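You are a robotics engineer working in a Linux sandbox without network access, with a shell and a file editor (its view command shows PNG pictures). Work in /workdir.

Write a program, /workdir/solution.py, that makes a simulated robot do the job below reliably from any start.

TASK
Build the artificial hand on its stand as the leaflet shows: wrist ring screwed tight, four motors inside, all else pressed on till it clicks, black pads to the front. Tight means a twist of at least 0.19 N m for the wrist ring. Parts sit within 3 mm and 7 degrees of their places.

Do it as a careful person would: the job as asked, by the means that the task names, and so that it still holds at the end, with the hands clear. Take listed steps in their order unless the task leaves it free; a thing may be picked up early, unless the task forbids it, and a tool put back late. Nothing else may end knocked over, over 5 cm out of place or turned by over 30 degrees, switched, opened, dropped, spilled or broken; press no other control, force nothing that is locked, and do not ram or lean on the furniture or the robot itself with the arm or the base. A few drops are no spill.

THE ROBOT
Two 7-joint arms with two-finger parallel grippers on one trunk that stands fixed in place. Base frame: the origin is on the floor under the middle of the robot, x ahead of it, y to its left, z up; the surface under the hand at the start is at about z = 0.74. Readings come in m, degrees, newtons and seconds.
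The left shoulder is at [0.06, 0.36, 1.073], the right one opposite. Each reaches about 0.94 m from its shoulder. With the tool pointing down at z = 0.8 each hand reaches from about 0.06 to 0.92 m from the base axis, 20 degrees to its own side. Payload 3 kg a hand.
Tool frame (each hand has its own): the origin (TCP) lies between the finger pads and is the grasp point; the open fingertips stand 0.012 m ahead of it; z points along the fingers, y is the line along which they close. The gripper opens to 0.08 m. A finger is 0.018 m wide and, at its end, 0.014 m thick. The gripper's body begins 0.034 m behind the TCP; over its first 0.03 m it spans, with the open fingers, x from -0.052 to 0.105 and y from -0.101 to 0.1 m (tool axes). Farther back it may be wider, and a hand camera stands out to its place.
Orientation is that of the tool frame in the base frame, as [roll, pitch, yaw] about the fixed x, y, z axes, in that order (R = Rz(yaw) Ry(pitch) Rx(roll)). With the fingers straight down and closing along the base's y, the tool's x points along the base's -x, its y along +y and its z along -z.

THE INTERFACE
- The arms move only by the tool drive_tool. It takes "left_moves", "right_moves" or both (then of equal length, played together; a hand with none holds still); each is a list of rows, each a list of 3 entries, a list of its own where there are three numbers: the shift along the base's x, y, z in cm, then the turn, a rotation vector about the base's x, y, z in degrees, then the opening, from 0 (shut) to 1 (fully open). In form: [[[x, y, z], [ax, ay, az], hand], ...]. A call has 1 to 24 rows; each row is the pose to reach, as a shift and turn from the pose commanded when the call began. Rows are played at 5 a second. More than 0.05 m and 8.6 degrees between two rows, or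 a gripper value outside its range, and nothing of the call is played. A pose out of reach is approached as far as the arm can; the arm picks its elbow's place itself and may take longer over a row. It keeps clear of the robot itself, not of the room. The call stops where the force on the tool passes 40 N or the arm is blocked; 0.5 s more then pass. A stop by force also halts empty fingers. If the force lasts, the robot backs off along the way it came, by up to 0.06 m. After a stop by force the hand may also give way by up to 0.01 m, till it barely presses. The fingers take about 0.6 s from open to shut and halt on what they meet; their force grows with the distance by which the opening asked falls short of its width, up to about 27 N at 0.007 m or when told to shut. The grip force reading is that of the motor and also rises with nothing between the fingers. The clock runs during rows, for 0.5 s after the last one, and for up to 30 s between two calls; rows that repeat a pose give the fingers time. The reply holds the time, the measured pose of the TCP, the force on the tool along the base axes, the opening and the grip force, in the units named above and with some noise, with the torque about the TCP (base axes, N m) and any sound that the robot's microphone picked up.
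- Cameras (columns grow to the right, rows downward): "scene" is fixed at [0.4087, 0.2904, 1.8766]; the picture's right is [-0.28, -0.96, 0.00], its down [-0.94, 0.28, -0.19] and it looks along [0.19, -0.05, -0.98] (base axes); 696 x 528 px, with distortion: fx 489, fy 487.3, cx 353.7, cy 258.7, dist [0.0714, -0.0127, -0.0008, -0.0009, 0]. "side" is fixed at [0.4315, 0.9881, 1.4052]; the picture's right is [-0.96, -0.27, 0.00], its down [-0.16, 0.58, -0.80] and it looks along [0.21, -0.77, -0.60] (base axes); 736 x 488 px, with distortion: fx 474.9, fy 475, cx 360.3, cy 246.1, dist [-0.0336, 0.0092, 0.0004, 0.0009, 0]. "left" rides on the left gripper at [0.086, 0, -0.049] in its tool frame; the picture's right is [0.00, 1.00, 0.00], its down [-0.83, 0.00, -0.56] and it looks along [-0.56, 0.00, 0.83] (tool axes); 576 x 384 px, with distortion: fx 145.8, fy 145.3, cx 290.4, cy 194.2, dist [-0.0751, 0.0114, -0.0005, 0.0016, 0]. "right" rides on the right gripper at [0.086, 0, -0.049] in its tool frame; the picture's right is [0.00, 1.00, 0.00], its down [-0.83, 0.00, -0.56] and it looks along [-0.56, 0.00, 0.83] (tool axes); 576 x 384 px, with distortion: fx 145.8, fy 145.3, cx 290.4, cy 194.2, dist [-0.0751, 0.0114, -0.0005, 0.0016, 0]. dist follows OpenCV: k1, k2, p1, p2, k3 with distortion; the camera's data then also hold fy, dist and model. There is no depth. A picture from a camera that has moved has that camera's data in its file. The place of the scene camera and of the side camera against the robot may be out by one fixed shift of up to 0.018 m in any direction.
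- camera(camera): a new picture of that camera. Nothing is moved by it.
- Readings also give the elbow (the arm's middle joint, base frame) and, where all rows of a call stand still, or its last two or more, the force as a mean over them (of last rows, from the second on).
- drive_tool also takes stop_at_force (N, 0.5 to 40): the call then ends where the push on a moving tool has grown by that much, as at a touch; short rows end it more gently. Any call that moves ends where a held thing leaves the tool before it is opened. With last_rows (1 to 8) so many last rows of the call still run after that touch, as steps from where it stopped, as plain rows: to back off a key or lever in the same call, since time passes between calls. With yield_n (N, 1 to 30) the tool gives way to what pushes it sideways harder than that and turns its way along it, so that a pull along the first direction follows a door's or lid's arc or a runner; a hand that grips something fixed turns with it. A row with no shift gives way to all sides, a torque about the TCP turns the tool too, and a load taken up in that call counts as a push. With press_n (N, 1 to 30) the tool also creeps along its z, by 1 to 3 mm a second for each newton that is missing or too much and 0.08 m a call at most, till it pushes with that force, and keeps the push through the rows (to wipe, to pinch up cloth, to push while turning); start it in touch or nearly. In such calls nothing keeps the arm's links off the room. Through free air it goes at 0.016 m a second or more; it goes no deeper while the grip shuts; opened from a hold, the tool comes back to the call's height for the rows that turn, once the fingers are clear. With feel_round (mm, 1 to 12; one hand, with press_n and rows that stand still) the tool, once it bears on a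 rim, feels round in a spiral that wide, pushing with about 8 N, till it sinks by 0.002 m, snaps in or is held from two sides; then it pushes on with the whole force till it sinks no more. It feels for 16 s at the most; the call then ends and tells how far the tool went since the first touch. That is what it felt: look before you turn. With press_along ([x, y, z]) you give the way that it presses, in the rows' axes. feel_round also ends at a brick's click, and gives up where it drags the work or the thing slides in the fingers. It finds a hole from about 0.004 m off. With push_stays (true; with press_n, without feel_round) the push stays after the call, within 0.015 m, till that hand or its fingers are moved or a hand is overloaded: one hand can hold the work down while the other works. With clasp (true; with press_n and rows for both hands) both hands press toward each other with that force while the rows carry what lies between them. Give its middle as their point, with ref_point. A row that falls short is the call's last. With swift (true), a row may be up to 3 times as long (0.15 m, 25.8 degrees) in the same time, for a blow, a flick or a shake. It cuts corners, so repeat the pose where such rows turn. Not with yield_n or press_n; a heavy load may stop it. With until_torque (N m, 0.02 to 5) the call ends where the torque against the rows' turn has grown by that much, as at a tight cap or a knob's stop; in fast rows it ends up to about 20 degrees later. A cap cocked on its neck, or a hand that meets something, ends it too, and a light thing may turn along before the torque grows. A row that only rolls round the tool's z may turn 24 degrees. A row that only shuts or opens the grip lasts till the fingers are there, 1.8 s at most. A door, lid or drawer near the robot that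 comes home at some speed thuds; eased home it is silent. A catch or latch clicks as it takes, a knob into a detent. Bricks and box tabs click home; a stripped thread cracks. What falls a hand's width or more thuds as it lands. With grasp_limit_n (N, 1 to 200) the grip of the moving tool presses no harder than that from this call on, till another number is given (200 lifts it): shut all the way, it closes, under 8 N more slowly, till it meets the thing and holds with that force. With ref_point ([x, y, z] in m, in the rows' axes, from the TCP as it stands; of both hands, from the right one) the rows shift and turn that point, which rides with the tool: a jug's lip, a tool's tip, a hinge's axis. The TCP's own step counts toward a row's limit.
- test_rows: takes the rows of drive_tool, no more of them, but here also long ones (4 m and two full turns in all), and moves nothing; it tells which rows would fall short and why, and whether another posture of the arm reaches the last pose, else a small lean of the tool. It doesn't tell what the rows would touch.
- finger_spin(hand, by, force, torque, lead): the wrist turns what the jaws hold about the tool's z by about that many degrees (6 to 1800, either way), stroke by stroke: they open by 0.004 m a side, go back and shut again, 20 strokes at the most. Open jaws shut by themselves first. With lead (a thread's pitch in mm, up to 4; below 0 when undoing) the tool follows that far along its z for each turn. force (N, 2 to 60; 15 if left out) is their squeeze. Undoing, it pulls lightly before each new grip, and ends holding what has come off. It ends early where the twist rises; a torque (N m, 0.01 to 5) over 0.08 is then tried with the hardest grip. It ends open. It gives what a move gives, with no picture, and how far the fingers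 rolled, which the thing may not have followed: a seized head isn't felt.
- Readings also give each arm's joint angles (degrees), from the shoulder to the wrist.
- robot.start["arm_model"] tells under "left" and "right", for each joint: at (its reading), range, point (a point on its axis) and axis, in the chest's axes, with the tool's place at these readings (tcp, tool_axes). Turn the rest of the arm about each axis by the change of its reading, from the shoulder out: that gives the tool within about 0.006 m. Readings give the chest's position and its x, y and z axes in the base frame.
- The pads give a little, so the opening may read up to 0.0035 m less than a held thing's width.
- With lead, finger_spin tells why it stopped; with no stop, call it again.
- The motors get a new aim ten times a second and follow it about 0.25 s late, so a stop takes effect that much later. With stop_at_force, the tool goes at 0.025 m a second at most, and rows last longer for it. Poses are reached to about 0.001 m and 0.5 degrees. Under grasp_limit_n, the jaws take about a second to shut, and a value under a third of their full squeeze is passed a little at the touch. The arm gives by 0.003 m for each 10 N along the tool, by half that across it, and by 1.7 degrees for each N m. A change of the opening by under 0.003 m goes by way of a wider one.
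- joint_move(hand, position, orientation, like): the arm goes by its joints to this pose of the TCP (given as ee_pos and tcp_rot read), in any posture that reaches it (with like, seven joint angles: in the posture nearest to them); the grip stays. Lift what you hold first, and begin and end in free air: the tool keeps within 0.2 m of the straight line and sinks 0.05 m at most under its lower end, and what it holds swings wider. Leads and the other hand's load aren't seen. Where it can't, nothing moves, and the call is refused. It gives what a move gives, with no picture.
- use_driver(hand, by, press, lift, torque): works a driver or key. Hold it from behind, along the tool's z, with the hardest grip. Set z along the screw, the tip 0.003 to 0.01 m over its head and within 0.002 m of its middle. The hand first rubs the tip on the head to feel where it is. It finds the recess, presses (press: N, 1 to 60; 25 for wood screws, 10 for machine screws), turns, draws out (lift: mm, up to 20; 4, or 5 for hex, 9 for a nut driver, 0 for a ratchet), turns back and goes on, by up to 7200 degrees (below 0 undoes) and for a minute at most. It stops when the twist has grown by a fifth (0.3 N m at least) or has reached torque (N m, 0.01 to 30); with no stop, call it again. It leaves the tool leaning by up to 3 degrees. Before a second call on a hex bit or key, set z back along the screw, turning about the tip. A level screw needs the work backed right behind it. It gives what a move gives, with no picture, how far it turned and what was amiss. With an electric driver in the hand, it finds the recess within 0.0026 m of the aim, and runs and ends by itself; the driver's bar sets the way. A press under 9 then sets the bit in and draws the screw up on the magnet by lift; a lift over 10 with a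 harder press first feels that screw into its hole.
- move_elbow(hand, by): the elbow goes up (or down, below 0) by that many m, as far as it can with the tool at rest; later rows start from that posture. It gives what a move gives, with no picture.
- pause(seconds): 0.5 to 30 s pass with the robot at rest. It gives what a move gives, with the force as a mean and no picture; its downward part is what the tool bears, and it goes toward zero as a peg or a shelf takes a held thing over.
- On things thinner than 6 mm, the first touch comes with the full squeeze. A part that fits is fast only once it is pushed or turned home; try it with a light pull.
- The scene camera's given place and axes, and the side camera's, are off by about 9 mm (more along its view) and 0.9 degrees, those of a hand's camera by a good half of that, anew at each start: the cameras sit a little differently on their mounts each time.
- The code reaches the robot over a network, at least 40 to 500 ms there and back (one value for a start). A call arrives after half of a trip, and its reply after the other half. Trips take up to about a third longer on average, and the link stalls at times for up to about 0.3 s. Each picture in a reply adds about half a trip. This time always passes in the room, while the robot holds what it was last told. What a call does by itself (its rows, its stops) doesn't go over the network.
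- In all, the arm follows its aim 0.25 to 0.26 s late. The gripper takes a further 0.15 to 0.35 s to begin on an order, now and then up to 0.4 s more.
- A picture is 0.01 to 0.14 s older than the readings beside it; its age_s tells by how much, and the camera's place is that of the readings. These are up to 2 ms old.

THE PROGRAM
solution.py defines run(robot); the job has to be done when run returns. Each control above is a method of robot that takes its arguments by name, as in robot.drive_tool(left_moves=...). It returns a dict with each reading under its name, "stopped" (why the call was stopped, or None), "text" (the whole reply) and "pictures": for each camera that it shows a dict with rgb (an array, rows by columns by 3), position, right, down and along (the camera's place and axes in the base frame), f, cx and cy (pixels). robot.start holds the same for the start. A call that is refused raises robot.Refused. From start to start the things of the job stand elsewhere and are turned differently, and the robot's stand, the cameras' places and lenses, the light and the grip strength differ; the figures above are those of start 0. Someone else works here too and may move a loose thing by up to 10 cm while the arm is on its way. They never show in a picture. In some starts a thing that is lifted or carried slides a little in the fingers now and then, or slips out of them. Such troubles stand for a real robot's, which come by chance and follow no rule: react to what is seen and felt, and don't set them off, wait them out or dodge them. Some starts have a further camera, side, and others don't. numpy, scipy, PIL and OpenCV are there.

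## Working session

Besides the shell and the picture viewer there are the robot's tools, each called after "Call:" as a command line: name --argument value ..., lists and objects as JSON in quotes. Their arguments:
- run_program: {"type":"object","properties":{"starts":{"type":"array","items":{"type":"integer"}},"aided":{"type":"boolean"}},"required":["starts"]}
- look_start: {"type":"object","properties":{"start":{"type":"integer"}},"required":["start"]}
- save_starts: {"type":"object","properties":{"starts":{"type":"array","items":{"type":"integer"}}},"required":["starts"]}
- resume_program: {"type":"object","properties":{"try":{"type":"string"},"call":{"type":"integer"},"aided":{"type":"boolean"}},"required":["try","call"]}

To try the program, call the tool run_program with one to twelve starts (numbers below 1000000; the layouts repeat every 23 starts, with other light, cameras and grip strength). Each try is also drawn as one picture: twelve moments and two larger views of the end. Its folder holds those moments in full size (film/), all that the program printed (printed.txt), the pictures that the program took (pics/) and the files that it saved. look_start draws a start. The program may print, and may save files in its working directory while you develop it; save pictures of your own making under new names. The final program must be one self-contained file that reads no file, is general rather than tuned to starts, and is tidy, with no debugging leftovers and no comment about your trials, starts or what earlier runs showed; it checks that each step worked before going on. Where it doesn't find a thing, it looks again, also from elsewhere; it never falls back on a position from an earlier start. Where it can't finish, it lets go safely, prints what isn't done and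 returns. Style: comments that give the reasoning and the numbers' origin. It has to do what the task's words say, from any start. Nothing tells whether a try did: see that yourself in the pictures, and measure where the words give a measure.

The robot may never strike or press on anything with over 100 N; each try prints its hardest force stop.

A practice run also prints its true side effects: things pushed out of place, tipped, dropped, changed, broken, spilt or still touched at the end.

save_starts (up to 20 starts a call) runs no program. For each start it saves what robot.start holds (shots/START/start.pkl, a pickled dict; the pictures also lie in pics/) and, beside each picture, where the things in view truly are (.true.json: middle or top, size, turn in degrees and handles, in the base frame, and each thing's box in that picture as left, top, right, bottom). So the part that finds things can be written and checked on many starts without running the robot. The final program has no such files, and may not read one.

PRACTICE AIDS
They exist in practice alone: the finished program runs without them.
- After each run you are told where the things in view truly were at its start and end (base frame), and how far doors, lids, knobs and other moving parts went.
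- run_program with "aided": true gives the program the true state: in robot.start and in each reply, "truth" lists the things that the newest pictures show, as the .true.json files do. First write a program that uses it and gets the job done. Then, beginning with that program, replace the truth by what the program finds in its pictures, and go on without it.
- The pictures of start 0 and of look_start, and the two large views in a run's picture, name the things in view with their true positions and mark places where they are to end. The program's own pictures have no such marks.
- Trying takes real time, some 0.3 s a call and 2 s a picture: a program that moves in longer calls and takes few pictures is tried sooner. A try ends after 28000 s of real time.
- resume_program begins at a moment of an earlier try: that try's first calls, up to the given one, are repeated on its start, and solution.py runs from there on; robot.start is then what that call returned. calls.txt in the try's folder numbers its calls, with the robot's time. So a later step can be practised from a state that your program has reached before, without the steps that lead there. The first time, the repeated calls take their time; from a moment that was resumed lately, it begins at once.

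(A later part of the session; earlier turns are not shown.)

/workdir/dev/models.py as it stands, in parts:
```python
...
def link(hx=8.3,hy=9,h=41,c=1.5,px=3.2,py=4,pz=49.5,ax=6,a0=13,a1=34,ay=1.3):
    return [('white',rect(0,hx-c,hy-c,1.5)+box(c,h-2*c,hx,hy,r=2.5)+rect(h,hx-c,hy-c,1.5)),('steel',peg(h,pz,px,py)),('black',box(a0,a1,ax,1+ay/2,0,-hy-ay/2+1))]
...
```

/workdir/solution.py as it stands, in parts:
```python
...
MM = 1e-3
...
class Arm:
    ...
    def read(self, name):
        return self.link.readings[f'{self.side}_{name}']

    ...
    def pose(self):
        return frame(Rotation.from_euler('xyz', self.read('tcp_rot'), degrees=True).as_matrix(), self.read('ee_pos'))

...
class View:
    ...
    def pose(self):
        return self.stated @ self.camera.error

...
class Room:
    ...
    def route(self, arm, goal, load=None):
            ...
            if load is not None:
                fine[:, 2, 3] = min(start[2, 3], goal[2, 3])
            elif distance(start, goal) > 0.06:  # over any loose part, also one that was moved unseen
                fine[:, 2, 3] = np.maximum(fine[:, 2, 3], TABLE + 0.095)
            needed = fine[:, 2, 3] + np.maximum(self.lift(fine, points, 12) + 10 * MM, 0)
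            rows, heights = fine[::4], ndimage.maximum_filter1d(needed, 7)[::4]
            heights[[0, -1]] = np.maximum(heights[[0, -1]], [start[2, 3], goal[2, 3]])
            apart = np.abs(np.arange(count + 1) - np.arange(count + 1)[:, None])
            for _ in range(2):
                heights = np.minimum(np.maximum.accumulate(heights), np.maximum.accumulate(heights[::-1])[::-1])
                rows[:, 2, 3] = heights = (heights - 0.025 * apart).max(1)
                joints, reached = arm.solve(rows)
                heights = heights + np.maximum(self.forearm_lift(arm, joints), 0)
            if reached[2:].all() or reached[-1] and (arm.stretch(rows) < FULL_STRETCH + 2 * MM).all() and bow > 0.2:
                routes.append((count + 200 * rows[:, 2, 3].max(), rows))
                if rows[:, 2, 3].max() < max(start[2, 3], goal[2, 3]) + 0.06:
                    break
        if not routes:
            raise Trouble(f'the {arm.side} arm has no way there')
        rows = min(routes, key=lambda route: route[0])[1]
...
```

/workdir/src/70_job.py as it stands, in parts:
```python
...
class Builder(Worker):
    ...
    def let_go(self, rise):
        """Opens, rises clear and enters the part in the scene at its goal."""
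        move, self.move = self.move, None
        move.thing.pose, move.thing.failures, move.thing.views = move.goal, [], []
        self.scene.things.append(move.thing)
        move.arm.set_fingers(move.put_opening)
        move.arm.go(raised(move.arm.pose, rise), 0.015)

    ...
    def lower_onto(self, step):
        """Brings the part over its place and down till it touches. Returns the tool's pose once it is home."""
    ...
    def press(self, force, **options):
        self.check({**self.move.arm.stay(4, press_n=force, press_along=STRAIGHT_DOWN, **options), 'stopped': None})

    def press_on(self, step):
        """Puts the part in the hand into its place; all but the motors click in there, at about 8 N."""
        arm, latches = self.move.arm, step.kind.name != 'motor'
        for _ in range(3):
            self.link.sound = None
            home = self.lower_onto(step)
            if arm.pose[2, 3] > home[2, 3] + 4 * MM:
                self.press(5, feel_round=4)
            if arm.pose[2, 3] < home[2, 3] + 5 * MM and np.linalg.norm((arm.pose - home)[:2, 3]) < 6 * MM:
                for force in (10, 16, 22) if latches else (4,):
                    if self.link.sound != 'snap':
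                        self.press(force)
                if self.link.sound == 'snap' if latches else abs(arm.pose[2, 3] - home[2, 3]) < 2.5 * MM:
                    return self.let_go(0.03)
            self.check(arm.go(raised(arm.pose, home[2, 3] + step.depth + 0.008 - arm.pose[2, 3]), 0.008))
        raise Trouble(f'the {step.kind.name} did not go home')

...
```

```bash
cd /workdir; cat dev/rec.py dev/build.py dev/tr.sh dev/kin.py dev/det.py
```

```text
import pickle, time as _time, traceback as _tb
_T=open('trace.txt','w'); _S={'n':0,'r':None,'truth':[]}
def tr(*a):
    print('%4d %6.1f'%(_S['n'],(_S['r'] or {}).get('time',0)),*a,file=_T,flush=True)
def _slim(r):
    r=dict(r)
    if r.get('pictures'): r['pictures']={k:{**p,'rgb':cv2.imencode('.png',p['rgb'])[1]} for k,p in r['pictures'].items()}
    return r
class Recorder:
    def __init__(s,robot):
        s.r=robot; s.start=robot.start; s.Refused=robot.Refused; s.f=open('log.pkl','wb')
        pickle.dump(('start',{},robot.start),s.f)
    def __getattr__(s,name):
        def call(**k):
            r=getattr(s.r,name)(**k); _S['n']+=1; pickle.dump((name,k,_slim(r)),s.f); s.f.flush()
            if 'left_ee_pos' in r: _S['r']=r
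            if r.get('truth'): _S['truth']=r['truth']
            opts={a:b for a,b in k.items() if 'moves' not in a and a!='press_along'}
            if name!='camera' and (opts or r.get('stopped') or r.get('heard') or any('reach' in x for x in r)):
                h=k.get('hand') or ('left' if 'left_moves' in k else 'right')
                tr('      .',name[:5],opts,'pos',(np.array(r[h+'_ee_pos'])*1e3).round(1),'F',r[h+'_ft_force'],r.get(h+'_mean force',''),'w %.1f'%(r[h+'_width']*1e3),str(r.get('stopped'))[-60:],r.get('heard',''),[(x,r[x]) for x in r if 'reach' in x or 'went' in x or 'rolled' in x])
            return r
        return call
_TN={'finger motor':'motor','hand palm':'palm','thumb end':'thumb tip'}
def _true(kind,pose):
    c=[t for t in _S['truth'] if _TN.get(t['name'],t['name'])==kind.name]
    if not c: return ''
    m=carry(pose,kind.shape.middle[None])[0]; t=min(c,key=lambda t:np.linalg.norm(m-t['centre']))
    return 'est-true %s yaw %.1f tilt %.1f/%s'%(((m-t['centre'])*1e3).round(1),wrap(np.degrees(np.arctan2(pose[1,0],pose[0,0]))-t['yaw']),np.degrees(np.arccos(pose[2,2].clip(-1,1))),t['tilt'])
def _vec(M): return np.round(np.r_[M[:3,3]*1e3,np.degrees(rotation_vector(M[:3,:3]))],1)
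def _desc(m):
    f=lambda T:'%.0f/%.0f'%(lean_and_heading(T)[1],np.degrees(np.linalg.norm(lean_and_heading(T)[0])))
    return f"{m.arm.side[0]} {m.thing.kind.name} {m.thing.middle.round(3)} z{np.degrees(np.arccos(m.thing.pose[2,2].clip(-1,1))):.0f} pick {f(m.pick)} o{(m.pick_opening-m.width)*1e3:.0f} put {f(m.put)} o{(m.put_opening-m.width)*1e3:.0f} tcp{(inverse(m.held)[:3,3]*1e3).round()} w{m.width*1e3:.0f} c{m.cost:.1f} -> {m.goal[:3,3].round(3)}"
def _wrap(cls,name,after=None,before=None):
    f=getattr(cls,name)
    def g(s,*a,**k):
        b=before(s,*a) if before else None
        try: r=f(s,*a,**k)
        except Trouble as t: tr('   !!',name,t); raise
        if after:
            try: after(s,r,b,*a)
            except Exception: tr(_tb.format_exc())
        return r
    setattr(cls,name,g)
def _state(s,tag):
    sc=s.scene; pickle.dump(dict(tag=tag,n=_S['n'],err=[c.error for c in s.cameras.values()],col=[c.table_colour for c in s.cameras.values()],things=[(t.kind.name,t.pose,t.built) for t in sc.things[1:]],leaf=(sc.things[0].shape.pieces[0]/MM,sc.things[0].pose),**({'maps':(sc.beyond,sc.top,sc.floor)} if tag=='stock' else {})),_ST); _ST.flush()
_ST=open('states.pkl','wb')
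np.set_printoptions(suppress=True,linewidth=250)
_wrap(Job,'next_move',lambda s,r,b,*a:(tr('MOVE' if r[1] else 'STAGE',_desc(r[0])),_state(s,'move')))
_wrap(Worker,'take_stock',lambda s,r,b:(tr('stock',_vec(r.pose),'missing',[k.name for k in s.scene.missing()]),_state(s,'stock')))
_wrap(Builder,'confirm',lambda s,r,b,t,v:tr('   confirm moved',_vec(inverse(b)@t.pose),_true(t.kind,t.pose)),lambda s,t,v:t.pose)
_wrap(Builder,'pick',lambda s,r,b,m:tr('   picked w %.1f'%(m.arm.width*1e3)))
_wrap(Builder,'regard_held',lambda s,r,b:tr('   held moved',_vec(inverse(b)@s.move.held),_true(s.move.thing.kind,s.move.arm.pose@s.move.held),'| plan',_true(s.move.thing.kind,s.move.arm.pose@b)),lambda s:s.move.held)
_wrap(Builder,'lower_onto',lambda s,r,b,st:tr('   touch - home',((s.move.arm.pose-r)[:3,3]*1e3).round(1),'home',(r[:3,3]*1e3).round(1)))
_wrap(Builder,'let_go',lambda s,r,b,*a:tr('   let go',_true(b.thing.kind,b.goal)),lambda s,*a:s.move)
_wrap(Scene,'drop_moved',lambda s,r,b,*a:r and tr('   moved:',[(t.kind.name,t.middle.round(3)) for t in r]))
_wrap(Scene,'search',lambda s,r,b,*a:tr('   search found',[(t.kind.name,t.middle.round(3).tolist(),'?'*int(t.doubtful)) for t in s.things if t not in b][:4],'missing',[k.name for k in s.missing()]),lambda s,*a:list(s.things))
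for _n in('press_on','screw_on','set_down','put_aside'): _wrap(Builder,_n)
def recorded(f):
    def g(robot):
        t=_time.time(); c=_time.process_time()
        try: f(Recorder(robot))
        except Exception: print(_tb.format_exc())
        print('real s',round(_time.time()-t),'cpu',round(_time.process_time()-c),'robot s',_S['r']['time'],'calls',_S['n'])
    return g
import glob,sys
parts=sorted(glob.glob('/workdir/src/[0-9]*.py'))
src='\n\n'.join(open(p).read() for p in parts)
open('/workdir/dev/sol.py','w').write(src)
if len(sys.argv)>1:
    if sys.argv[1]!='final': src+='\n\n'+open('/workdir/dev/rec.py').read()+'\n\n'+(open(sys.argv[1]).read() if sys.argv[1]!='rec' else '')+'\nrun=recorded(run)\n'
    open('/workdir/solution.py','w').write(src)
#!/bin/bash
sed -e 's/ose now lies on the row.s line, as far along as the tool got/TOUCH/; s/the left tool went since the first touch/went/; s/the right tool went since the first touch/went/; s/; the commanded pose is now the measured one//; s/stop_at_force/sf/; s/ None//g; s/ \[\]//g; s/      \. drive//; s/est-true/E/g; s/  */ /g' /workdir/runs/$1*/trace.txt | cut -c1-200
"planner test with a robot that only has kinematics"
from det import *
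import traceback
class Fake:
    Refused=Replay.Refused
    def __init__(s,start): s.start=start; s.r=dict(start); s.t=0; s.calls=0
    def drive_tool(s,**k):
        side='left' if 'left_moves' in k else 'right'; a=s.job.arms[side=='right']; rows=k[side+'_moves']; P=a.pose
        Q=np.array([frame(rotation(np.radians(r[1]))@P[:3,:3],P[:3,3]+np.array(r[0])/100) for r in rows]); A=np.concatenate([P[None],Q])
        assert distance(A[1:],A[:-1]).max()<0.0501 and angle_between(A[1:],A[:-1]).max()<8.6 and len(rows)<=24,(distance(A[1:],A[:-1]).max(),angle_between(A[1:],A[:-1]).max())
        s.t+=0.2*len(rows)+0.9; s.calls+=1; s.top=max(getattr(s,'top',0),Q[:,2,3].max()*(s.job.move is not None))
        s.r=dict(s.r); s.r.update({side+'_ee_pos':Q[-1,:3,3].tolist(),side+'_tcp_rot':Rotation.from_matrix(Q[-1,:3,:3]).as_euler('xyz',degrees=True).tolist(),side+'_joint angles':np.degrees(a.solve(Q[-1:])[0][0]).tolist(),'stopped':None,side+'_width':max(rows[-1][2]*0.08,s.job.width)})
        return s.r
class NoView:
    def aim(s,t): return t
def desc(m):
    f=lambda T:'%.0f/%.0f'%(lean_and_heading(T)[1],np.degrees(np.linalg.norm(lean_and_heading(T)[0])))
    return f"{m.arm.side[0]} {m.thing.kind.name} {m.thing.middle[:2].round(2)} z{np.degrees(np.arccos(m.thing.pose[2,2].clip(-1,1))):.0f} pick {f(m.pick)} o{(m.pick_opening-m.width)*1e3:.0f} put {f(m.put)} o{(m.put_opening-m.width)*1e3:.0f} tcp{(inverse(m.held)[:3,3]*1e3).round()} w{m.width*1e3:.0f} c{m.cost:.1f}"
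class KJob(Job):
    width=0
    def take_stock(s):
        for a in s.arms: s.park(a)
        return s.scene.of_kind('stand')[0]
    def confirm(s,t,v): s.width=s.cur.width
    def regard_held(s): pass
    def find_missing(s):
        s.lost.clear()
        if s.scene.missing() and s.cur and s.cur.thing not in s.scene.things: t=s.cur.thing; t.pose=lay_flat(t.kind,t.pose)[0]; t.pose=raised(t.pose,TABLE-t.foot); s.scene.things.append(t)
    def press_on(s,step): s.lower_onto(step); s.let_go(0.03)
    screw_on=press_on
    def let_go(s,r): s.width=0; super().let_go(r)
    def next_move(s,step,place):
        m,f=super().next_move(step,place); s.cur=m; s.log.append((f,m.cost,desc(m)+('' if f else f' -> {m.goal[:2,3].round(2)} z{np.degrees(np.arccos(m.goal[2,2].clip(-1,1))):.0f}'))); return m,f
def sim(st,verbose,tweak=None):
    link,arms,cams,V,sc=cached(st); R=Fake(link.robot.start); j=KJob(R); R.job=j; j.scene=j.planner.scene=sc; j.log=[]; j.cur=None; t0=time.time()
    for c in j.cameras.values(): c.shoot=NoView
    for k,n in sc.missing().items():
        P={1:shift(0.58,0.6,TABLE),16:shift(0.752,0.112,0.752)@about('z',177),20:shift(0.771,0.13,0.752)@about('z',115)}[st]; sc.things.append(Thing(k,P@k.rests[0]))
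    if tweak: tweak(sc)
    try: j.run(); j.finish()
    except Exception: print(traceback.format_exc()[-300:])
    print(st,'done',j.done,'stagings',sum(not f for f,_,_ in j.log),'worst %.1f'%max([c for f,c,_ in j.log if f]+[0]),'robot s %.0f'%R.t,'calls',R.calls,'cpu %.0f'%(time.time()-t0),'top %.2f'%R.top,flush=True)
    for f,c,d in j.log:
        if verbose>1 or (verbose and not f): print('   ',d)
    return j
if __name__=='__main__':
    for st in map(int,sys.argv[2:]): sim(st,int(sys.argv[1]))
from data import *
TN={'finger motor':'motor','hand palm':'palm','thumb end':'thumb tip'}
def errors(things,truth):
    out=[]; used=set()
    for t in truth:
        n=TN.get(t['name'],t['name']); c=[x for x in things if x.kind.name==n]
        if not c: out.append(f'MISSING {n}'); continue
        x=min(c,key=lambda x:np.linalg.norm(x.middle-t['centre'])); d=(x.middle-t['centre'])*1e3
        tilt=np.degrees(np.arccos(np.clip(x.pose[2,2],-1,1))); dy=wrap(np.degrees(np.arctan2(x.pose[1,0],x.pose[0,0]))-t['yaw']) if len(x.kind.twins)==1 and tilt<20 else 0
        if np.abs(d).max()>2 or abs(dy)>4 or abs(tilt-t['tilt'])>4: out.append(f"{n} {t['centre']} d{d.round(1)} yaw{dy:.0f} tilt{tilt:.0f}/{t['tilt']}")
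    for k in KINDS.values():
        if sum(x.kind is k for x in things)!=k.count: out.append(f'COUNT {k.name}')
    return out
def detect(st):
    link,arms,cams,V,truth=survey(st); sc=Scene(); sc.take_stock(list(cams.values()),V); sc.face_stand(sc.of_kind('stand')[0]); sc.moved=sc.drop_moved(V)
    out=dict(err=[c.error for c in cams.values()],col=[c.table_colour for c in cams.values()],things=[(t.kind.name,t.pose,[V.index(v) for v in t.views]) for t in sc.things[1:]],leaf=(sc.things[0].shape.pieces[0]/MM,sc.things[0].pose),maps=(sc.beyond,sc.top,sc.floor))
    pickle.dump(out,open(f'/workdir/dev/cache/{st}.pkl','wb'))
    return sc,truth
def cached(st):
    link,arms,cams,V,truth=survey(st); c=pickle.load(open(f'/workdir/dev/cache/{st}.pkl','rb')); sc=Scene()
    for cam,e,col in zip(cams.values(),c['err'],c['col']): cam.error=e; cam.table_colour=col
    sc.things=[Thing(Kind('leaflet',Shape([('any',c['leaf'][0])]),rests=np.eye(4)[None]),c['leaf'][1])]+[Thing(KINDS[n],P,[V[i] for i in vi]) for n,P,vi in c['things']]
    sc.beyond,sc.top,sc.floor=c['maps']
    return link,arms,cams,V,sc
if __name__=='__main__':
    for st in map(int,sys.argv[1:]):
        t0=time.time(); sc,truth=detect(st); T=sc.things[1:]
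        S=sc.of_kind('stand')[0].pose
        print(st,round(time.time()-t0),'s stand',(S[:2,3]*1e3).round(1),np.degrees(np.arctan2(S[1,0],S[0,0])).round(1),'doubt',[t.kind.name for t in T if t.doubtful],'moved',[t.kind.name for t in sc.moved],errors(T,truth),flush=True)
```

```bash
cd /workdir; cat dev/run.py dev/replay.py dev/slides.py; dev/tr.sh 022 | head -120
```

```text
"loading a full run"
from data import *
def states(path):
    out=[]
    with open(path+'/states.pkl','rb') as f:
        while True:
            try: out.append(pickle.load(f))
            except (EOFError,pickle.UnpicklingError): return out
class Run:
    def __init__(s,tag):
        s.path=sorted(glob.glob(f'/workdir/runs/{tag}*'))[0]; s.L=L=log(s.path); s.S=states(s.path)
        R=Replay(L); s.link=link=Link(R); s.arms={h:Arm(link,h) for h in('left','right')}; s.cams={h:Camera(a) for h,a in s.arms.items()}; s.V={}
        for i,(n,k,r) in enumerate(L):
            if 'left_ee_pos' in r: link.readings=r
            if n=='camera' and k['camera'] in s.cams: R.i=i; s.V[i]=s.cams[k['camera']].shoot()
        if s.S:
            for c,e,col in zip(s.cams.values(),s.S[0]['err'],s.S[0]['col']): c.error=e; c.table_colour=col
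    def scene(s,n):
        c=[x for x in s.S if x['n']<=n][-1]; sc=Scene(); sc.things=[Thing(Kind('leaflet',Shape([('any',c['leaf'][0])]),rests=np.eye(4)[None]),c['leaf'][1])]
        for name,P,b in c['things']: t=Thing(KINDS[name],P); t.built=b; sc.things.append(t)
        sc.beyond,sc.top,sc.floor=s.S[0]['maps']; return sc
    def tool(s,i,h):
        r=s.L[i][2]; return frame(Rotation.from_euler('xyz', r[h+'_tcp_rot'], degrees=True).as_matrix(), r[h+'_ee_pos'])
    def crop(s,i,scale=4,box=(236,170,346,300)):
        im=s.V[i].rgb[box[1]:box[3],box[0]:box[2]]; im=cv2.resize(im,None,fx=scale,fy=scale,interpolation=cv2.INTER_CUBIC); im=np.clip(255*(im/255.)**0.7,0,255).astype(np.uint8)
        cv2.putText(im,str(i),(2,14),0,0.5,(255,255,0),1); return im
"runs the program that made a try against the try's logged replies"
import sys,os,glob,types,pickle,numpy as np
sys.path.insert(0,'/workdir/dev')
from data import log
class End(BaseException): pass
class Tape:
    class Refused(Exception): pass
    def __init__(s,L,stop=None): s.L=L; s.start=L[0][2]; s.n=0; s.stop=stop or len(L)-1
    def __getattr__(s,name):
        def call(**k):
            if s.n>=s.stop: raise End
            s.n+=1; n,kk,r=s.L[s.n]
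            if n!=name: print('DIVERGED',s.n,n,name); raise End
            return r
        return call
def load(tag,own=True):
    path=sorted(glob.glob(f'/workdir/runs/{tag}*'))[0]
    src=open(path+'/solution.py' if own else '/workdir/dev/sol.py').read().split('import pickle, time as _time')[0]
    m=types.ModuleType('m'); exec(compile(src,'m','exec'),m.__dict__); return m,log(path)
def play(m,L,stop=None):
    T=m.tape=Tape(L,stop); job=m.job=m.Job(T)
    try: job.run()
    except End: pass
    except m.Trouble as t: print('trouble',t)
    return job
from data import *
for path in sorted(p for a in sys.argv[1:] for p in glob.glob(f'/workdir/runs/{a}*')):
    try: L=log(path)
    except Exception as e: continue
    rd=L[0][2]; prev={}; cnt=0
    for i,(n,k,r) in enumerate(L):
        if 'left_ee_pos' in r: rd=r
        if not r.get('truth'): continue
        for h in ('left','right'):
            if rd[h+'_gripper_force']<10 or rd[h+'_width']<0.005: prev.pop(h,None); continue
            T=frame(Rotation.from_euler('xyz', rd[h+'_tcp_rot'], degrees=True).as_matrix(), rd[h+'_ee_pos'])
            cs=[(carry(inverse(T),np.array([t['centre']]))[0]*1e3,t) for t in r['truth']]; c,t=min(cs,key=lambda x:np.linalg.norm(x[0]-[0,0,8]))
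            if np.linalg.norm(c)<45:
                cnt+=1; lean=np.degrees(np.linalg.norm(lean_and_heading(T)[0]))
                if h in prev and prev[h][3]==t['name'] and (np.abs(c-prev[h][0]).max()>1.8 or abs(t['tilt']-prev[h][1])>2.5+abs(lean-prev[h][2])): print(path[-12:],i,n[:5],{a:b for a,b in k.items() if 'moves' not in a and 'along' not in a},h,t['name'],prev[h][0].round(1),prev[h][1],'->',c.round(1),t['tilt'],'tool lean %.0f'%lean,str(r.get('stopped'))[:60])
                prev[h]=(c,t['tilt'],lean,t['name'])
    print(path[-12:],cnt)
 49 73.6 search found [('stand', [0.76, 0.161, 0.777], ''), ('palm', [0.855, 0.29, 0.777], ''), ('knuckle bar', [0.791, 0.022, 0.758], ''), ('wrist ring', [0.644, 0.261, 0.75], '')] missing
 49 73.6 search found [('motor', [0.713, 0.642, 0.757], ''), ('finger link', [0.56, 0.394, 0.765], '')] missing
 57 120.7 search found missing
 57 120.7 stock [760.1 160.1 740. 0. -0. -89.9] missing
 57 120.7 MOVE l wrist ring [0.644 0.261 0.75 ] z0 pick -71/0 o12 put -60/0 o12 tcp[-0. -0. 16.] w44 c0.7 -> [0.76 0.16 0.776]
 60 137.8 confirm moved [-0.2 -0.5 0. -0. -0. 0.6] E [-0.2 1.2 0. ] yaw 68.6 tilt 0.0/0
 62 140.4 {'sf': 4} pos [644.1 261.7 755.6] F [0.2, 0.4, -0.7] w 55.9 
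 64 143.2 picked w 45.0
 66 145.2 held moved [-0.2 1.1 0.3 -1. -0.1 -0. ] E [ 0.1 0.6 -0.2] yaw 83.4 tilt 0.7/1 | plan E [-0.7 1.6 -0.5] yaw 83.4 tilt 0.3/1
 68 148.7 {'sf': 3} pos [759.1 160.7 804.6] F [-0.5, 0.8, 0.4] w 45.0 TOUCH 
 68 148.7 touch - home [-0.1 -0.5 13.4] home [759.2 161.2 791.2]
 69 166.6 {'press_n': 4, 'feel_round': 3} pos [759.3 161.2 797.7] F [-0.2, -0.6, 3.0] [0.58, -0.08, 2.63] w 44.7 [('went', [0.0, 0.0, 0.0])]
 70 244.4 . finge {'hand': 'left', 'by': 1500, 'lead': 2, 'torque': 0.3, 'force': 15} pos [760. 159.9 792. ] F [-0.3, 0.0, -0.7] [0.19, -0.09, -0.09] w 68.2 the twist at the wrist rose to the torque a
 72 247.3 let go E [0.1 0.1 0. ] yaw 82.1 tilt 0.0/0
 76 254.5 MOVE l palm [0.855 0.29 0.777] z0 pick 74/10 o13 put -90/10 o13 tcp[-2. -1. 69.] w34 c3.0 -> [0.76 0.16 0.796]
 79 260.4 confirm moved [-0.1 0.4 -0. -0. -0. -0.2] E [-0.5 0.2 0.4] yaw -0.3 tilt 0.0/0
 81 263.1 {'sf': 4} pos [859. 272.7 809.6] F [-1.0, -0.6, 1.8] w 46.0 
 83 265.8 picked w 33.1
 86 271.8 held moved [ 2.2 0.4 -1.4 -0. -0.2 -0.4] E [ 0.6 -0.1 -0.4] yaw -0.0 tilt 0.2/0 | plan E [0.3 2.1 1. ] yaw 0.3 tilt 0.1/0
 88 274.9 {'sf': 3} pos [758.2 163.3 867.5] F [0.0, -0.9, -0.2] w 33.1 TOUCH 
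 88 274.9 touch - home [-0. -0.4 1.3] home [758.2 163.7 866.2]
 89 276.2 {'press_n': 10} pos [758.1 163. 866.6] F [-3.7, 1.1, 8.7] [-2.93, 0.4, 6.57] w 33.1 snap
 91 279.4 let go E [ 0.6 -0.6 -0.6] yaw 0.1 tilt 0.0/0
 91 279.4 MOVE l motor [0.733 0.36 0.758] z0 pick -40/0 o12 put -60/0 o12 tcp[-0. -0. 36.] w12 c2.6 -> [0.76 0.129 0.849]
 93 283.4 confirm moved [ 1.4 -0.5 0. 0. 0. -1.3] E [ 1.1 -0.1 -0.6] yaw 112.6 tilt 0.0/0
 95 285.8 {'sf': 4} pos [733. 360.6 776.9] F [-0.5, 0.2, 1.1] w 24.2 
 97 288.1 picked w 11.0
 99 291.1 held moved [ 0.1 -5.3 2. -10.9 0. -0. ] E [-0.6 2.2 0.5] yaw -38.0 tilt 10.9/1 | plan E [ 0.5 0.4 -1.3] yaw -37.9 tilt 0.1/1
 99 291.1 !! lower_onto the motor has shifted too far in the fingers
 99 291.1 !! press_on the motor has shifted too far in the fingers
 101 295.0 held moved [ 0.2 0.1 0. -0.7 0. -0. ] E [-0.9 2.2 0.2] yaw -37.3 tilt 0.7/11 | plan E [-0.8 2.6 0.2] yaw -37.3 tilt 0.1/11
 103 297.7 {'sf': 2} pos [629.5 111.9 774.9] F [0.3, -0.7, 0.6] w 11.0 TOUCH 
 106 300.7 let go E [-3. 5. 0.] yaw -36.0 tilt 0.0/0
 106 300.7 MOVE l motor [0.735 0.407 0.76 ] z0 pick -36/0 o12 put -60/0 o12 tcp[-0. -0. 36.] w12 c2.6 -> [0.76 0.129 0.849]
 108 305.8 confirm moved [-0.3 0.4 0. -0. -0. -0.2] E [-0.3 0.8 0.9] yaw -47.0 tilt 0.0/0
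 110 308.2 {'sf': 4} pos [735.2 407. 777.7] F [-0.3, 0.0, 0.4] w 24.1 
 112 310.5 picked w 10.6
 114 313.3 held moved [ 0. 10.8 -2.6 9.4 0. 0. ] E [ 3.8 -5.7 -3.3] yaw -32.6 tilt 9.8/1 | plan E [-0.3 1.3 -0.5] yaw -32.6 tilt 0.4/1
 116 315.8 {'sf': 3} pos [758.9 131.7 907.3] F [-0.7, 0.2, -0.5] w 10.6 TOUCH 
 116 315.8 touch - home [ 0.9 -0.7 18.4] home [758. 132.4 888.9]
 117 332.9 {'press_n': 5, 'feel_round': 4} pos [759. 130.6 906.6] F [1.6, 1.3, 3.8] [0.56, 0.06, 4.78] w 10.6 [('went', [-0.0002, -0.0012, -0.0005])]
 120 335.1 held moved [-0. 0.3 0.2 -0.3 -0. 0. ] E [ 3. -4.4 -4.7] yaw -35.7 tilt 0.4/4 | plan E [ 2.8 -4.1 -4.9] yaw -35.7 tilt 0.1/4
 122 337.3 {'sf': 3} pos [757.4 132.8 906.8] F [-0.1, -0.2, -0.7] w 10.6 TOUCH 
 122 337.3 touch - home [-0.3 -0. 18.2] home [757.7 132.8 888.6]
 123 354.4 {'press_n': 5, 'feel_round': 4} pos [758.5 131.9 906.7] F [0.5, 0.1, 4.6] [0.1, 0.03, 4.78] w 10.7 [('went', [0.001, -0.0011, -0.0001])]
 126 357.0 held moved [ 0. 0.1 -0.1 -0.1 -0. 0. ] E [ 2.6 -4.8 -4.6] yaw -35.0 tilt 0.2/2 | plan E [ 2.6 -4.7 -4.5] yaw -35.0 tilt 0.2/2
 128 359.3 {'sf': 3} pos [758. 132.5 906.8] F [0.6, -0.5, 0.0] w 10.7 TOUCH 
 128 359.3 touch - home [ 0.3 -0.4 18.1] home [757.7 132.9 888.7]
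 129 370.2 {'press_n': 5, 'feel_round': 4} pos [760.3 128.6 884.8] F [0.2, 0.0, -0.1] [0.2, -0.04, 3.72] w 10.7 d from two sides [('went', [0.0028, -0.0034, -0.0218])]
 130 371.6 {'press_n': 4} pos [760.3 128.6 884.8] F [-1.7, -0.2, 3.4] [-0.93, 0.24, 3.25] w 10.7 
 131 373.1 !! press_on the motor did not go home
 133 376.7 held moved [-0. 0. -0.1 -0. -0. 0. ] E [ 1.5 -4.9 -4.3] yaw -35.2 tilt 0.3/2 | plan E [ 1.5 -4.8 -4.2] yaw -35.2 tilt 0.3/2
 135 379.8 {'sf': 2} pos [669.5 35.4 775.5] F [0.8, -0.2, 1.0] w 10.7 TOUCH 
 138 382.8 let go E [-0. -6. 0.] yaw -35.0 tilt 0.0/0
 138 382.8 MOVE l motor [0.67 0.03 0.757] z0 pick -75/0 o12 put -60/0 o12 tcp[-0. -0. 36.] w12 c2.6 -> [0.76 0.129 0.849]
 140 385.8 confirm moved [-1.7 3.1 -0. 0. 0. 0.2] E [ 2.4 -8.6 -0. ] yaw -34.8 tilt 0.0/0
 142 388.3 {'sf': 4} pos [672.7 26.8 776. ] F [0.5, -1.1, 0.1] w 24.8 
 144 390.6 picked w 10.7
 146 393.2 held moved [ -0.1 -9.8 -3.1 -10. -0. -0. ] E [ 1. -1.9 -3.7] yaw -35.2 tilt 10.4/0 | plan E [ 4.3 -8. -0.3] yaw -35.2 tilt 0.4/0
 148 396.0 {'sf': 3} pos [762. 125. 900.] F [1.5, -0.6, -3.4] w 10.7 TOUCH 
 148 396.0 touch - home [ 0.6 -1.1 10.8] home [761.4 126.1 889.2]
 149 404.1 {'press_n': 5, 'feel_round': 4} pos [764.2 121.5 886.8] F [-0.2, 0.6, 0.3] [-0.54, -0.37, 3.73] w 10.7 d from two sides [('went', [0.0017, -0.0036, -0.0133])]
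 150 405.5 {'press_n': 4} pos [764.3 121.5 886.8] F [-0.8, 0.2, 3.6] [-1.12, 0.52, 3.48] w 10.7 
 152 407.8 let go E [0.1 0.6 0. ] yaw -35.9 tilt 0.0/0
 152 407.8 MOVE l motor [0.713 0.642 0.757] z0 pick -16/0 o12 put -75/0 o12 tcp[-0. -0. 36.] w12 c2.6 -> [0.76 0.15 0.849]
 154 413.2 confirm moved [ 0.3 -0.1 -0. -0. 0. -1.2] E [ 0.1 -0.1 0. ] yaw -22.7 tilt 0.0/0
 156 415.6 {'sf': 4} pos [712.1 643.1 774.7] F [0.0, -0.4, -0.4] w 24.0 
 158 417.9 picked w 11.2
 160 422.3 held moved [ -0.1 -1.9 1.1 -10.7 -0. 0. ] E [ 0.3 1.2 -0.9] yaw -127.8 tilt 10.7/0 | plan E [-0. 2.3 -1.6] yaw -127.8 tilt 0.3/0
 160 422.3 !! lower_onto the motor has shifted too far in the fingers
 160 422.3 !! press_on the motor has shifted too far in the fingers
 162 426.2 held moved [-0.2 0.1 0.1 -0.2 0. 0. ] E [ 0.5 0.7 -0.7] yaw -129.0 tilt 0.4/11 | plan E [ 0.3 0.8 -0.7] yaw -129.0 tilt 0.3/11
 164 429.0 {'sf': 2} pos [670.7 54.5 774.2] F [0.1, -0.9, -0.1] w 11.2 TOUCH 
 167 432.3 let go E [-1. 4. 0.] yaw -127.0 tilt 0.0/0
 167 432.3 MOVE l motor [0.738 0.453 0.76 ] z0 pick -31/0 o12 put -75/0 o12 tcp[-0. -0. 36.] w12 c2.6 -> [0.76 0.15 0.849]
 169 437.8 confirm moved [-0. 0.1 -0. 0. -0. -0.8] E [-0.4 0.9 1.3] yaw -12.7 tilt 0.0/0
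 171 440.1 {'sf': 4} pos [738.8 451.8 778.5] F [0.5, 0.3, 0.0] w 23.7 
 173 442.4 picked w 10.8
 175 445.8 held moved [ -0.2 -1.6 -2.4 -10.4 0. 0. ] E [-0. -0.5 -2. ] yaw -28.7 tilt 10.6/0 | plan E [-0.6 0.9 0.7] yaw -28.7 tilt 0.2/0
 177 448.2 {'sf': 3} pos [758.5 153.8 906.6] F [0.1, 0.2, -0.7] w 10.8 TOUCH 
 177 448.2 touch - home [-0. -1. 19.6] home [758.5 154.8 887. ]
 178 457.2 {'press_n': 5, 'feel_round': 4} pos [757. 156.3 899.9] F [1.1, 1.6, 1.0] [0.5, 0.8, 4.25] w 10.9 d from two sides [('went', [-0.0021, 0.0027, -0.0066])]
 181 460.3 held moved [-0.2 0.2 0.5 -0.1 0. 0. ] E [ 0.6 -1.2 -2.5] yaw -32.0 tilt 0.1/14 | plan E [ 0.4 -1. -3. ] yaw -32.0 tilt 0.0/14
 183 462.5 {'sf': 3} pos [758.2 155.9 905.1] F [0.0, 1.0, 0.1] w 10.8 TOUCH 
 183 462.5 touch - home [-0.1 0.8 18.6] home [758.3 155.1 886.5]
 184 468.6 {'press_n': 5, 'feel_round': 4} pos [759.6 155.5 899. ] F [0.7, -1.5, 0.4] [0.0, 0.0, 4.29] w 10.9 d from two sides [('went', [0.0017, -0.0009, -0.0057])]
 187 471.8 held moved [ 0.2 0.1 0.1 -0.2 -0. 0. ] E [ 1.1 -1.9 -2.3] yaw -34.0 tilt 0.2/11 | plan E [ 1.2 -1.7 -2.4] yaw -34.0 tilt 0.2/11
 189 474.3 {'sf': 3} pos [758.9 155.5 899. ] F [0.2, -0.6, -0.4] w 10.8 TOUCH 
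 189 474.3 touch - home [ 0.5 0.2 12.6] home [758.4 155.3 886.4]
 190 484.6 {'press_n': 5, 'feel_round': 4} pos [758.7 152.9 891.9] F [-0.3, -0.6, 0.0] [-0.01, -0.68, 4.28] w 10.8 d from two sides [('went', [0.0002, -0.0026, -0.007])]
 191 485.9 !! press_on the motor did not go home
 193 489.6 held moved [-0.1 0.1 0. -0.3 0. 0. ] E [ 2.1 -2.9 -2. ] yaw -35.2 tilt 0.4/5 | plan E [ 1.9 -2.8 -2. ] yaw -35.2 tilt 0.2/5
 195 492.6 {'sf': 2} pos [666.5 255.2 775.7] F [-0.2, 0.0, 0.3] w 10.8 TOUCH 
 198 495.6 let go E [ 1. -1. 0.] yaw -35.0 tilt 0.0/0
 198 495.6 MOVE l motor [0.67 0.25 0.757] z0 pick -60/0 o12 put -75/0 o12 tcp[-0. -0. 36.] w12 c2.6 -> [0.76 0.15 0.849]
 200 498.1 confirm moved [ 0.2 -1.6 0. 0. 0. 0.3] E [0.1 0.3 0. ] yaw -34.7 tilt 0.0/0
 202 500.4 {'sf': 4} pos [668.9 251.4 775.3] F [-0.3, 0.3, 0.3] w 24.0 
 204 502.5 picked w 10.6
 206 505.7 held moved [ 0.1 -5.7 1.2 -10.9 0. -0. ] E [-1.2 2.6 0.8] yaw -34.2 tilt 10.7/0 | plan E [-0.5 0.2 -0. ] yaw -34.2 tilt 0.2/0
 206 505.7 !! lower_onto the motor has shifted too far in the fingers
 206 505.7 !! press_on the motor has shifted too far in the fingers
 208 509.2 held moved [-0.2 5.1 -2.2 0.1 0. 0. ] E [ 1.6 -1.5 -2.3] yaw -34.1 tilt 0.1/11 | plan E [-1.1 2.7 -0.1] yaw -34.1 tilt 0.2/11
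 210 512.0 {'sf': 2} pos [666.6 256.6 775.7] F [-0.5, 0.2, -0.4] w 10.6 TOUCH 
 213 515.0 let go E [-1. -0. 0.] yaw -35.0 tilt 0.0/0
 213 515.0 MOVE l motor [0.67 0.05 0.757] z0 pick -90/0 o12 put -75/0 o12 tcp[-0. -0. 36.] w12 c2.6 -> [0.76 0.15 0.849]
 215 518.9 confirm moved [-0.9 2.9 0. 0. 0. 0.6] E [-0.1 1.1 0. ] yaw -126.4 tilt 0.0/0
 217 521.4 {'sf': 4} pos [670.5 46.9 776.3] F [-0.2, 0.4, 0.3] w 23.8 
 219 523.7 picked w 11.0
 221 526.9 held moved [ -0.2 -1.3 -1.9 -10.7 0. -0. ] E [-0.1 -1. -1.9] yaw -126.2 tilt 10.9/1 | plan E [-0.7 0.8 0.3] yaw -126.2 tilt 0.2/1
 223 529.4 {'sf': 3} pos [758.2 155.9 905.7] F [0.1, -0.2, -0.4] w 11.0 TOUCH 
 223 529.4 touch - home [-0.2 0.7 19.2] home [758.4 155.2 886.5]
 224 537.6 {'press_n': 5, 'feel_round': 4} pos [759.2 153.2 893.2] F [0.6, 0.0, 1.1] [-0.58, -0.34, 3.99] w 11.0 d from two sides [('went', [0.0008, -0.0025, -0.0064])]
 227 540.7 held moved [-0. 0. -0. -0.2 0. -0. ] E [ 0.8 -2.8 -2. ] yaw -126.7 tilt 0.3/5 | plan E [ 0.8 -2.8 -1.9] yaw -126.7 tilt 0.2/5
 229 542.9 {'sf': 3} pos [759. 154.4 904.9] F [1.1, -0.4, -0.2] w 11.0 TOUCH 
 229 542.9 touch - home [ 0.7 -0.9 18.4] home [758.3 155.3 886.5]
 230 551.0 {'press_n': 5, 'feel_round': 4} pos [759.9 152.6 887.1] F [-0.7, -1.2, 0.2] [-0.02, -2.2, 3.18] w 11.0 d from two sides [('went', [0.0014, -0.0012, -0.0072])]
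 231 552.3 {'press_n': 4} pos [760. 152.6 886.6] F [-3.0, -0.8, 3.2] [-3.14, -1.12, 3.18] w 11.0 
 233 555.0 let go E [0.1 0.6 0. ] yaw -126.9 tilt 0.0/0
 233 555.0 MOVE l motor [0.67 0.25 0.757] z0 pick -90/0 o12 put -75/0 o12 tcp[-0. -0. 36.] w12 c2.7 -> [0.76 0.171 0.849]
 235 558.1 confirm moved [-0.3 0.2 0. 0. 0. -1.1] E [-0.6 -0.1 0. ] yaw -36.1 tilt 0.0/0
```

```bash
cd /workdir; python - <<'E'
import re
p='src/70_job.py'; s=open(p).read()
s=s.replace("""        for _ in range(3):
            self.link.sound = None
            home = self.lower_onto(step)
""","""        for _ in range(2):
            self.link.sound = None
            home = self.lower_onto(step)
""")
s=s.replace("""abs(arm.pose[2, 3] - home[2, 3]) < 2.5 * MM:
                    return self.let_go(0.03)
""","""abs(arm.pose[2, 3] - home[2, 3]) < 4 * MM:
                    return self.let_go(0.03)
""")
s=s.replace("""        home = self.lower_onto(step)
        if arm.pose[2, 3] > home[2, 3] + 10 * MM:
            self.press(4, feel_round=3)
""","""        home = self.lower_onto(step)
        for options in ({}, {'feel_round': 3}):
            if arm.pose[2, 3] > home[2, 3] + 10 * MM:
                self.press(4, **options)
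""")
open(p,'w').write(s)
E
python dev/build.py rec; python -c "import ast;ast.parse(open('solution.py').read())"; cd dev; (OMP_NUM_THREADS=1 nohup python det.py 9 13 15 18 0 1 2 3 4 5 6 7 8 10 11 12 14 16 17 19 20 21 22 > det.log 2>&1 &)
```

```text
(no output)
```

Call:
run_program --starts '[27,28,33]' --aided true

```text
start 27: the program ran to its end; ended at 854 s after 400 calls; force stops 0; side effects: none; picture: runs/023_start27/film.png
truly, at the start (base frame, m): finger motor middle [0.764, 0.408, 0.759], turned -93.0 degrees; finger motor middle [0.762, 0.362, 0.759], turned -93.0 degrees; finger motor middle [0.759, 0.316, 0.759], turned -93.0 degrees; finger motor middle [0.757, 0.27, 0.759], turned -93.0 degrees; wrist ring middle [0.574, 0.211, 0.75], turned -76.0 degrees; hand palm middle [0.812, 0.157, 0.777], turned 147.0 degrees; knuckle bar middle [0.787, -0.297, 0.758], turned 173.0 degrees; finger link middle [0.623, 0.616, 0.765], turned 136.0 degrees; fingertip middle [0.659, 0.254, 0.762], turned -167.0 degrees; finger link middle [0.848, 0.426, 0.765], turned 61.0 degrees; fingertip middle [0.795, -0.062, 0.762], turned 163.0 degrees; finger link middle [0.544, 0.582, 0.765], turned 99.0 degrees; fingertip middle [0.657, 0.065, 0.762], turned -99.0 degrees; finger link middle [0.775, 0.477, 0.749], turned 33.0 degrees; fingertip middle [0.726, -0.13, 0.762], turned -162.0 degrees; thumb link middle [0.74, 0.004, 0.762], turned -106.0 degrees
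truly, at the end (base frame, m): finger motor middle [0.76, 0.079, 0.866], turned -109.0 degrees; finger motor middle [0.76, 0.1, 0.866], turned -127.0 degrees; finger motor middle [0.76, 0.142, 0.866], turned -126.0 degrees; finger motor middle [0.76, 0.121, 0.866], turned -111.0 degrees; wrist ring middle [0.76, 0.11, 0.786], turned 158.0 degrees; hand palm middle [0.768, 0.098, 0.834], turned -90.0 degrees; knuckle bar middle [0.759, 0.11, 0.89], turned -89.0 degrees; finger link middle [0.759, 0.099, 0.923], turned -90.0 degrees; fingertip middle [0.757, 0.078, 0.958], turned -90.0 degrees; finger link middle [0.759, 0.12, 0.92], turned -90.0 degrees; fingertip middle [0.757, 0.141, 0.954], turned -90.0 degrees; finger link middle [0.759, 0.079, 0.92], turned -90.0 degrees; fingertip middle [0.757, 0.12, 0.958], turned -90.0 degrees; finger link middle [0.759, 0.141, 0.916], turned -90.0 degrees; fingertip middle [0.757, 0.099, 0.961], turned -90.0 degrees; thumb link middle [0.756, 0.046, 0.851], turned -89.0 degrees
The hand is built.
real s 1203 cpu 91 robot s 853.5 calls 400

start 28: the program ran to its end; ended at 804 s after 361 calls; force stops 0; side effects: none; picture: runs/023_start28/film.png
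truly, at the start (base frame, m): finger motor middle [0.881, 0.604, 0.757], turned -156.0 degrees; finger motor middle [0.76, 0.523, 0.759], turned -90.0 degrees; finger motor middle [0.76, 0.477, 0.759], turned -90.0 degrees; finger motor middle [0.76, 0.431, 0.759], turned -90.0 degrees; wrist ring middle [0.761, 0.275, 0.75], turned -120.0 degrees; hand palm middle [0.73, 0.059, 0.777], turned -104.0 degrees; knuckle bar middle [0.841, 0.066, 0.758], turned 111.0 degrees; finger link middle [0.813, 0.479, 0.765], turned 172.0 degrees; fingertip middle [0.586, 0.144, 0.762], turned -164.0 degrees; finger link middle [0.55, 0.409, 0.765], turned -94.0 degrees; fingertip middle [0.772, -0.041, 0.762], turned -54.0 degrees; finger link middle [0.707, 0.53, 0.765], turned 69.0 degrees; fingertip middle [0.546, -0.182, 0.762], turned 113.0 degrees; finger link middle [0.714, 0.361, 0.765], turned -45.0 degrees; fingertip middle [0.739, -0.238, 0.762], turned -134.0 degrees; thumb link middle [0.894, 0.527, 0.762], turned 29.0 degrees
truly, at the end (base frame, m): finger motor middle [0.76, 0.192, 0.866], turned 112.0 degrees; finger motor middle [0.76, 0.171, 0.866], turned -127.0 degrees; finger motor middle [0.76, 0.128, 0.866], turned -116.0 degrees; finger motor middle [0.76, 0.15, 0.866], turned -129.0 degrees; wrist ring middle [0.76, 0.16, 0.786], turned -124.0 degrees; hand palm middle [0.768, 0.147, 0.834], turned -90.0 degrees; knuckle bar middle [0.759, 0.16, 0.89], turned -90.0 degrees; finger link middle [0.759, 0.192, 0.916], turned -90.0 degrees; fingertip middle [0.757, 0.129, 0.958], turned -90.0 degrees; finger link middle [0.759, 0.128, 0.92], turned -89.0 degrees; fingertip middle [0.757, 0.149, 0.961], turned -90.0 degrees; finger link middle [0.759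, 0.171, 0.92], turned -90.0 degrees; fingertip middle [0.757, 0.171, 0.958], turned -91.0 degrees; finger link middle [0.759, 0.149, 0.923], turned -90.0 degrees; fingertip middle [0.757, 0.191, 0.954], turned -89.0 degrees; thumb link middle [0.756, 0.096, 0.851], turned -91.0 degrees
The hand is built.
real s 1167 cpu 83 robot s 804.4 calls 361

start 33: the program ran to its end; ended at 992 s after 384 calls; force stops 0; side effects: none; picture: runs/023_start33/film.png
truly, at the start (base frame, m): finger motor middle [0.811, 0.477, 0.759], turned -72.0 degrees; finger motor middle [0.826, 0.433, 0.759], turned -72.0 degrees; finger motor middle [0.84, 0.389, 0.759], turned -72.0 degrees; finger motor middle [0.695, 0.255, 0.757], turned 105.0 degrees; wrist ring middle [0.569, 0.16, 0.75], turned -88.0 degrees; hand palm middle [0.701, 0.005, 0.777], turned -28.0 degrees; knuckle bar middle [0.753, 0.219, 0.758], turned 94.0 degrees; finger link middle [0.555, 0.446, 0.765], turned 138.0 degrees; fingertip middle [0.56, 0.003, 0.762], turned 90.0 degrees; finger link middle [0.559, 0.321, 0.765], turned -148.0 degrees; fingertip middle [0.785, -0.178, 0.762], turned 60.0 degrees; finger link middle [0.725, 0.11, 0.777], turned 35.0 degrees; fingertip middle [0.636, 0.129, 0.762], turned -163.0 degrees; finger link middle [0.667, 0.186, 0.765], turned -17.0 degrees; fingertip middle [0.744, -0.076, 0.762], turned -68.0 degrees; thumb link middle [0.568, 0.511, 0.762], turned 22.0 degrees
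truly, at the end (base frame, m): finger motor middle [0.76, 0.1, 0.866], turned -112.0 degrees; finger motor middle [0.76, 0.079, 0.866], turned -94.0 degrees; finger motor middle [0.76, 0.141, 0.866], turned -107.0 degrees; finger motor middle [0.76, 0.121, 0.866], turned 80.0 degrees; wrist ring middle [0.76, 0.11, 0.786], turned -110.0 degrees; hand palm middle [0.768, 0.098, 0.834], turned -90.0 degrees; knuckle bar middle [0.759, 0.11, 0.89], turned -90.0 degrees; finger link middle [0.759, 0.141, 0.916], turned -90.0 degrees; fingertip middle [0.757, 0.078, 0.958], turned -89.0 degrees; finger link middle [0.759, 0.079, 0.92], turned -90.0 degrees; fingertip middle [0.757, 0.141, 0.954], turned -90.0 degrees; finger link middle [0.759, 0.099, 0.923], turned -90.0 degrees; fingertip middle [0.757, 0.1, 0.961], turned -90.0 degrees; finger link middle [0.759, 0.121, 0.92], turned -90.0 degrees; fingertip middle [0.757, 0.12, 0.958], turned -90.0 degrees; thumb link middle [0.756, 0.046, 0.851], turned -90.0 degrees
The hand is built.
real s 1322 cpu 92 robot s 991.5 calls 384
```

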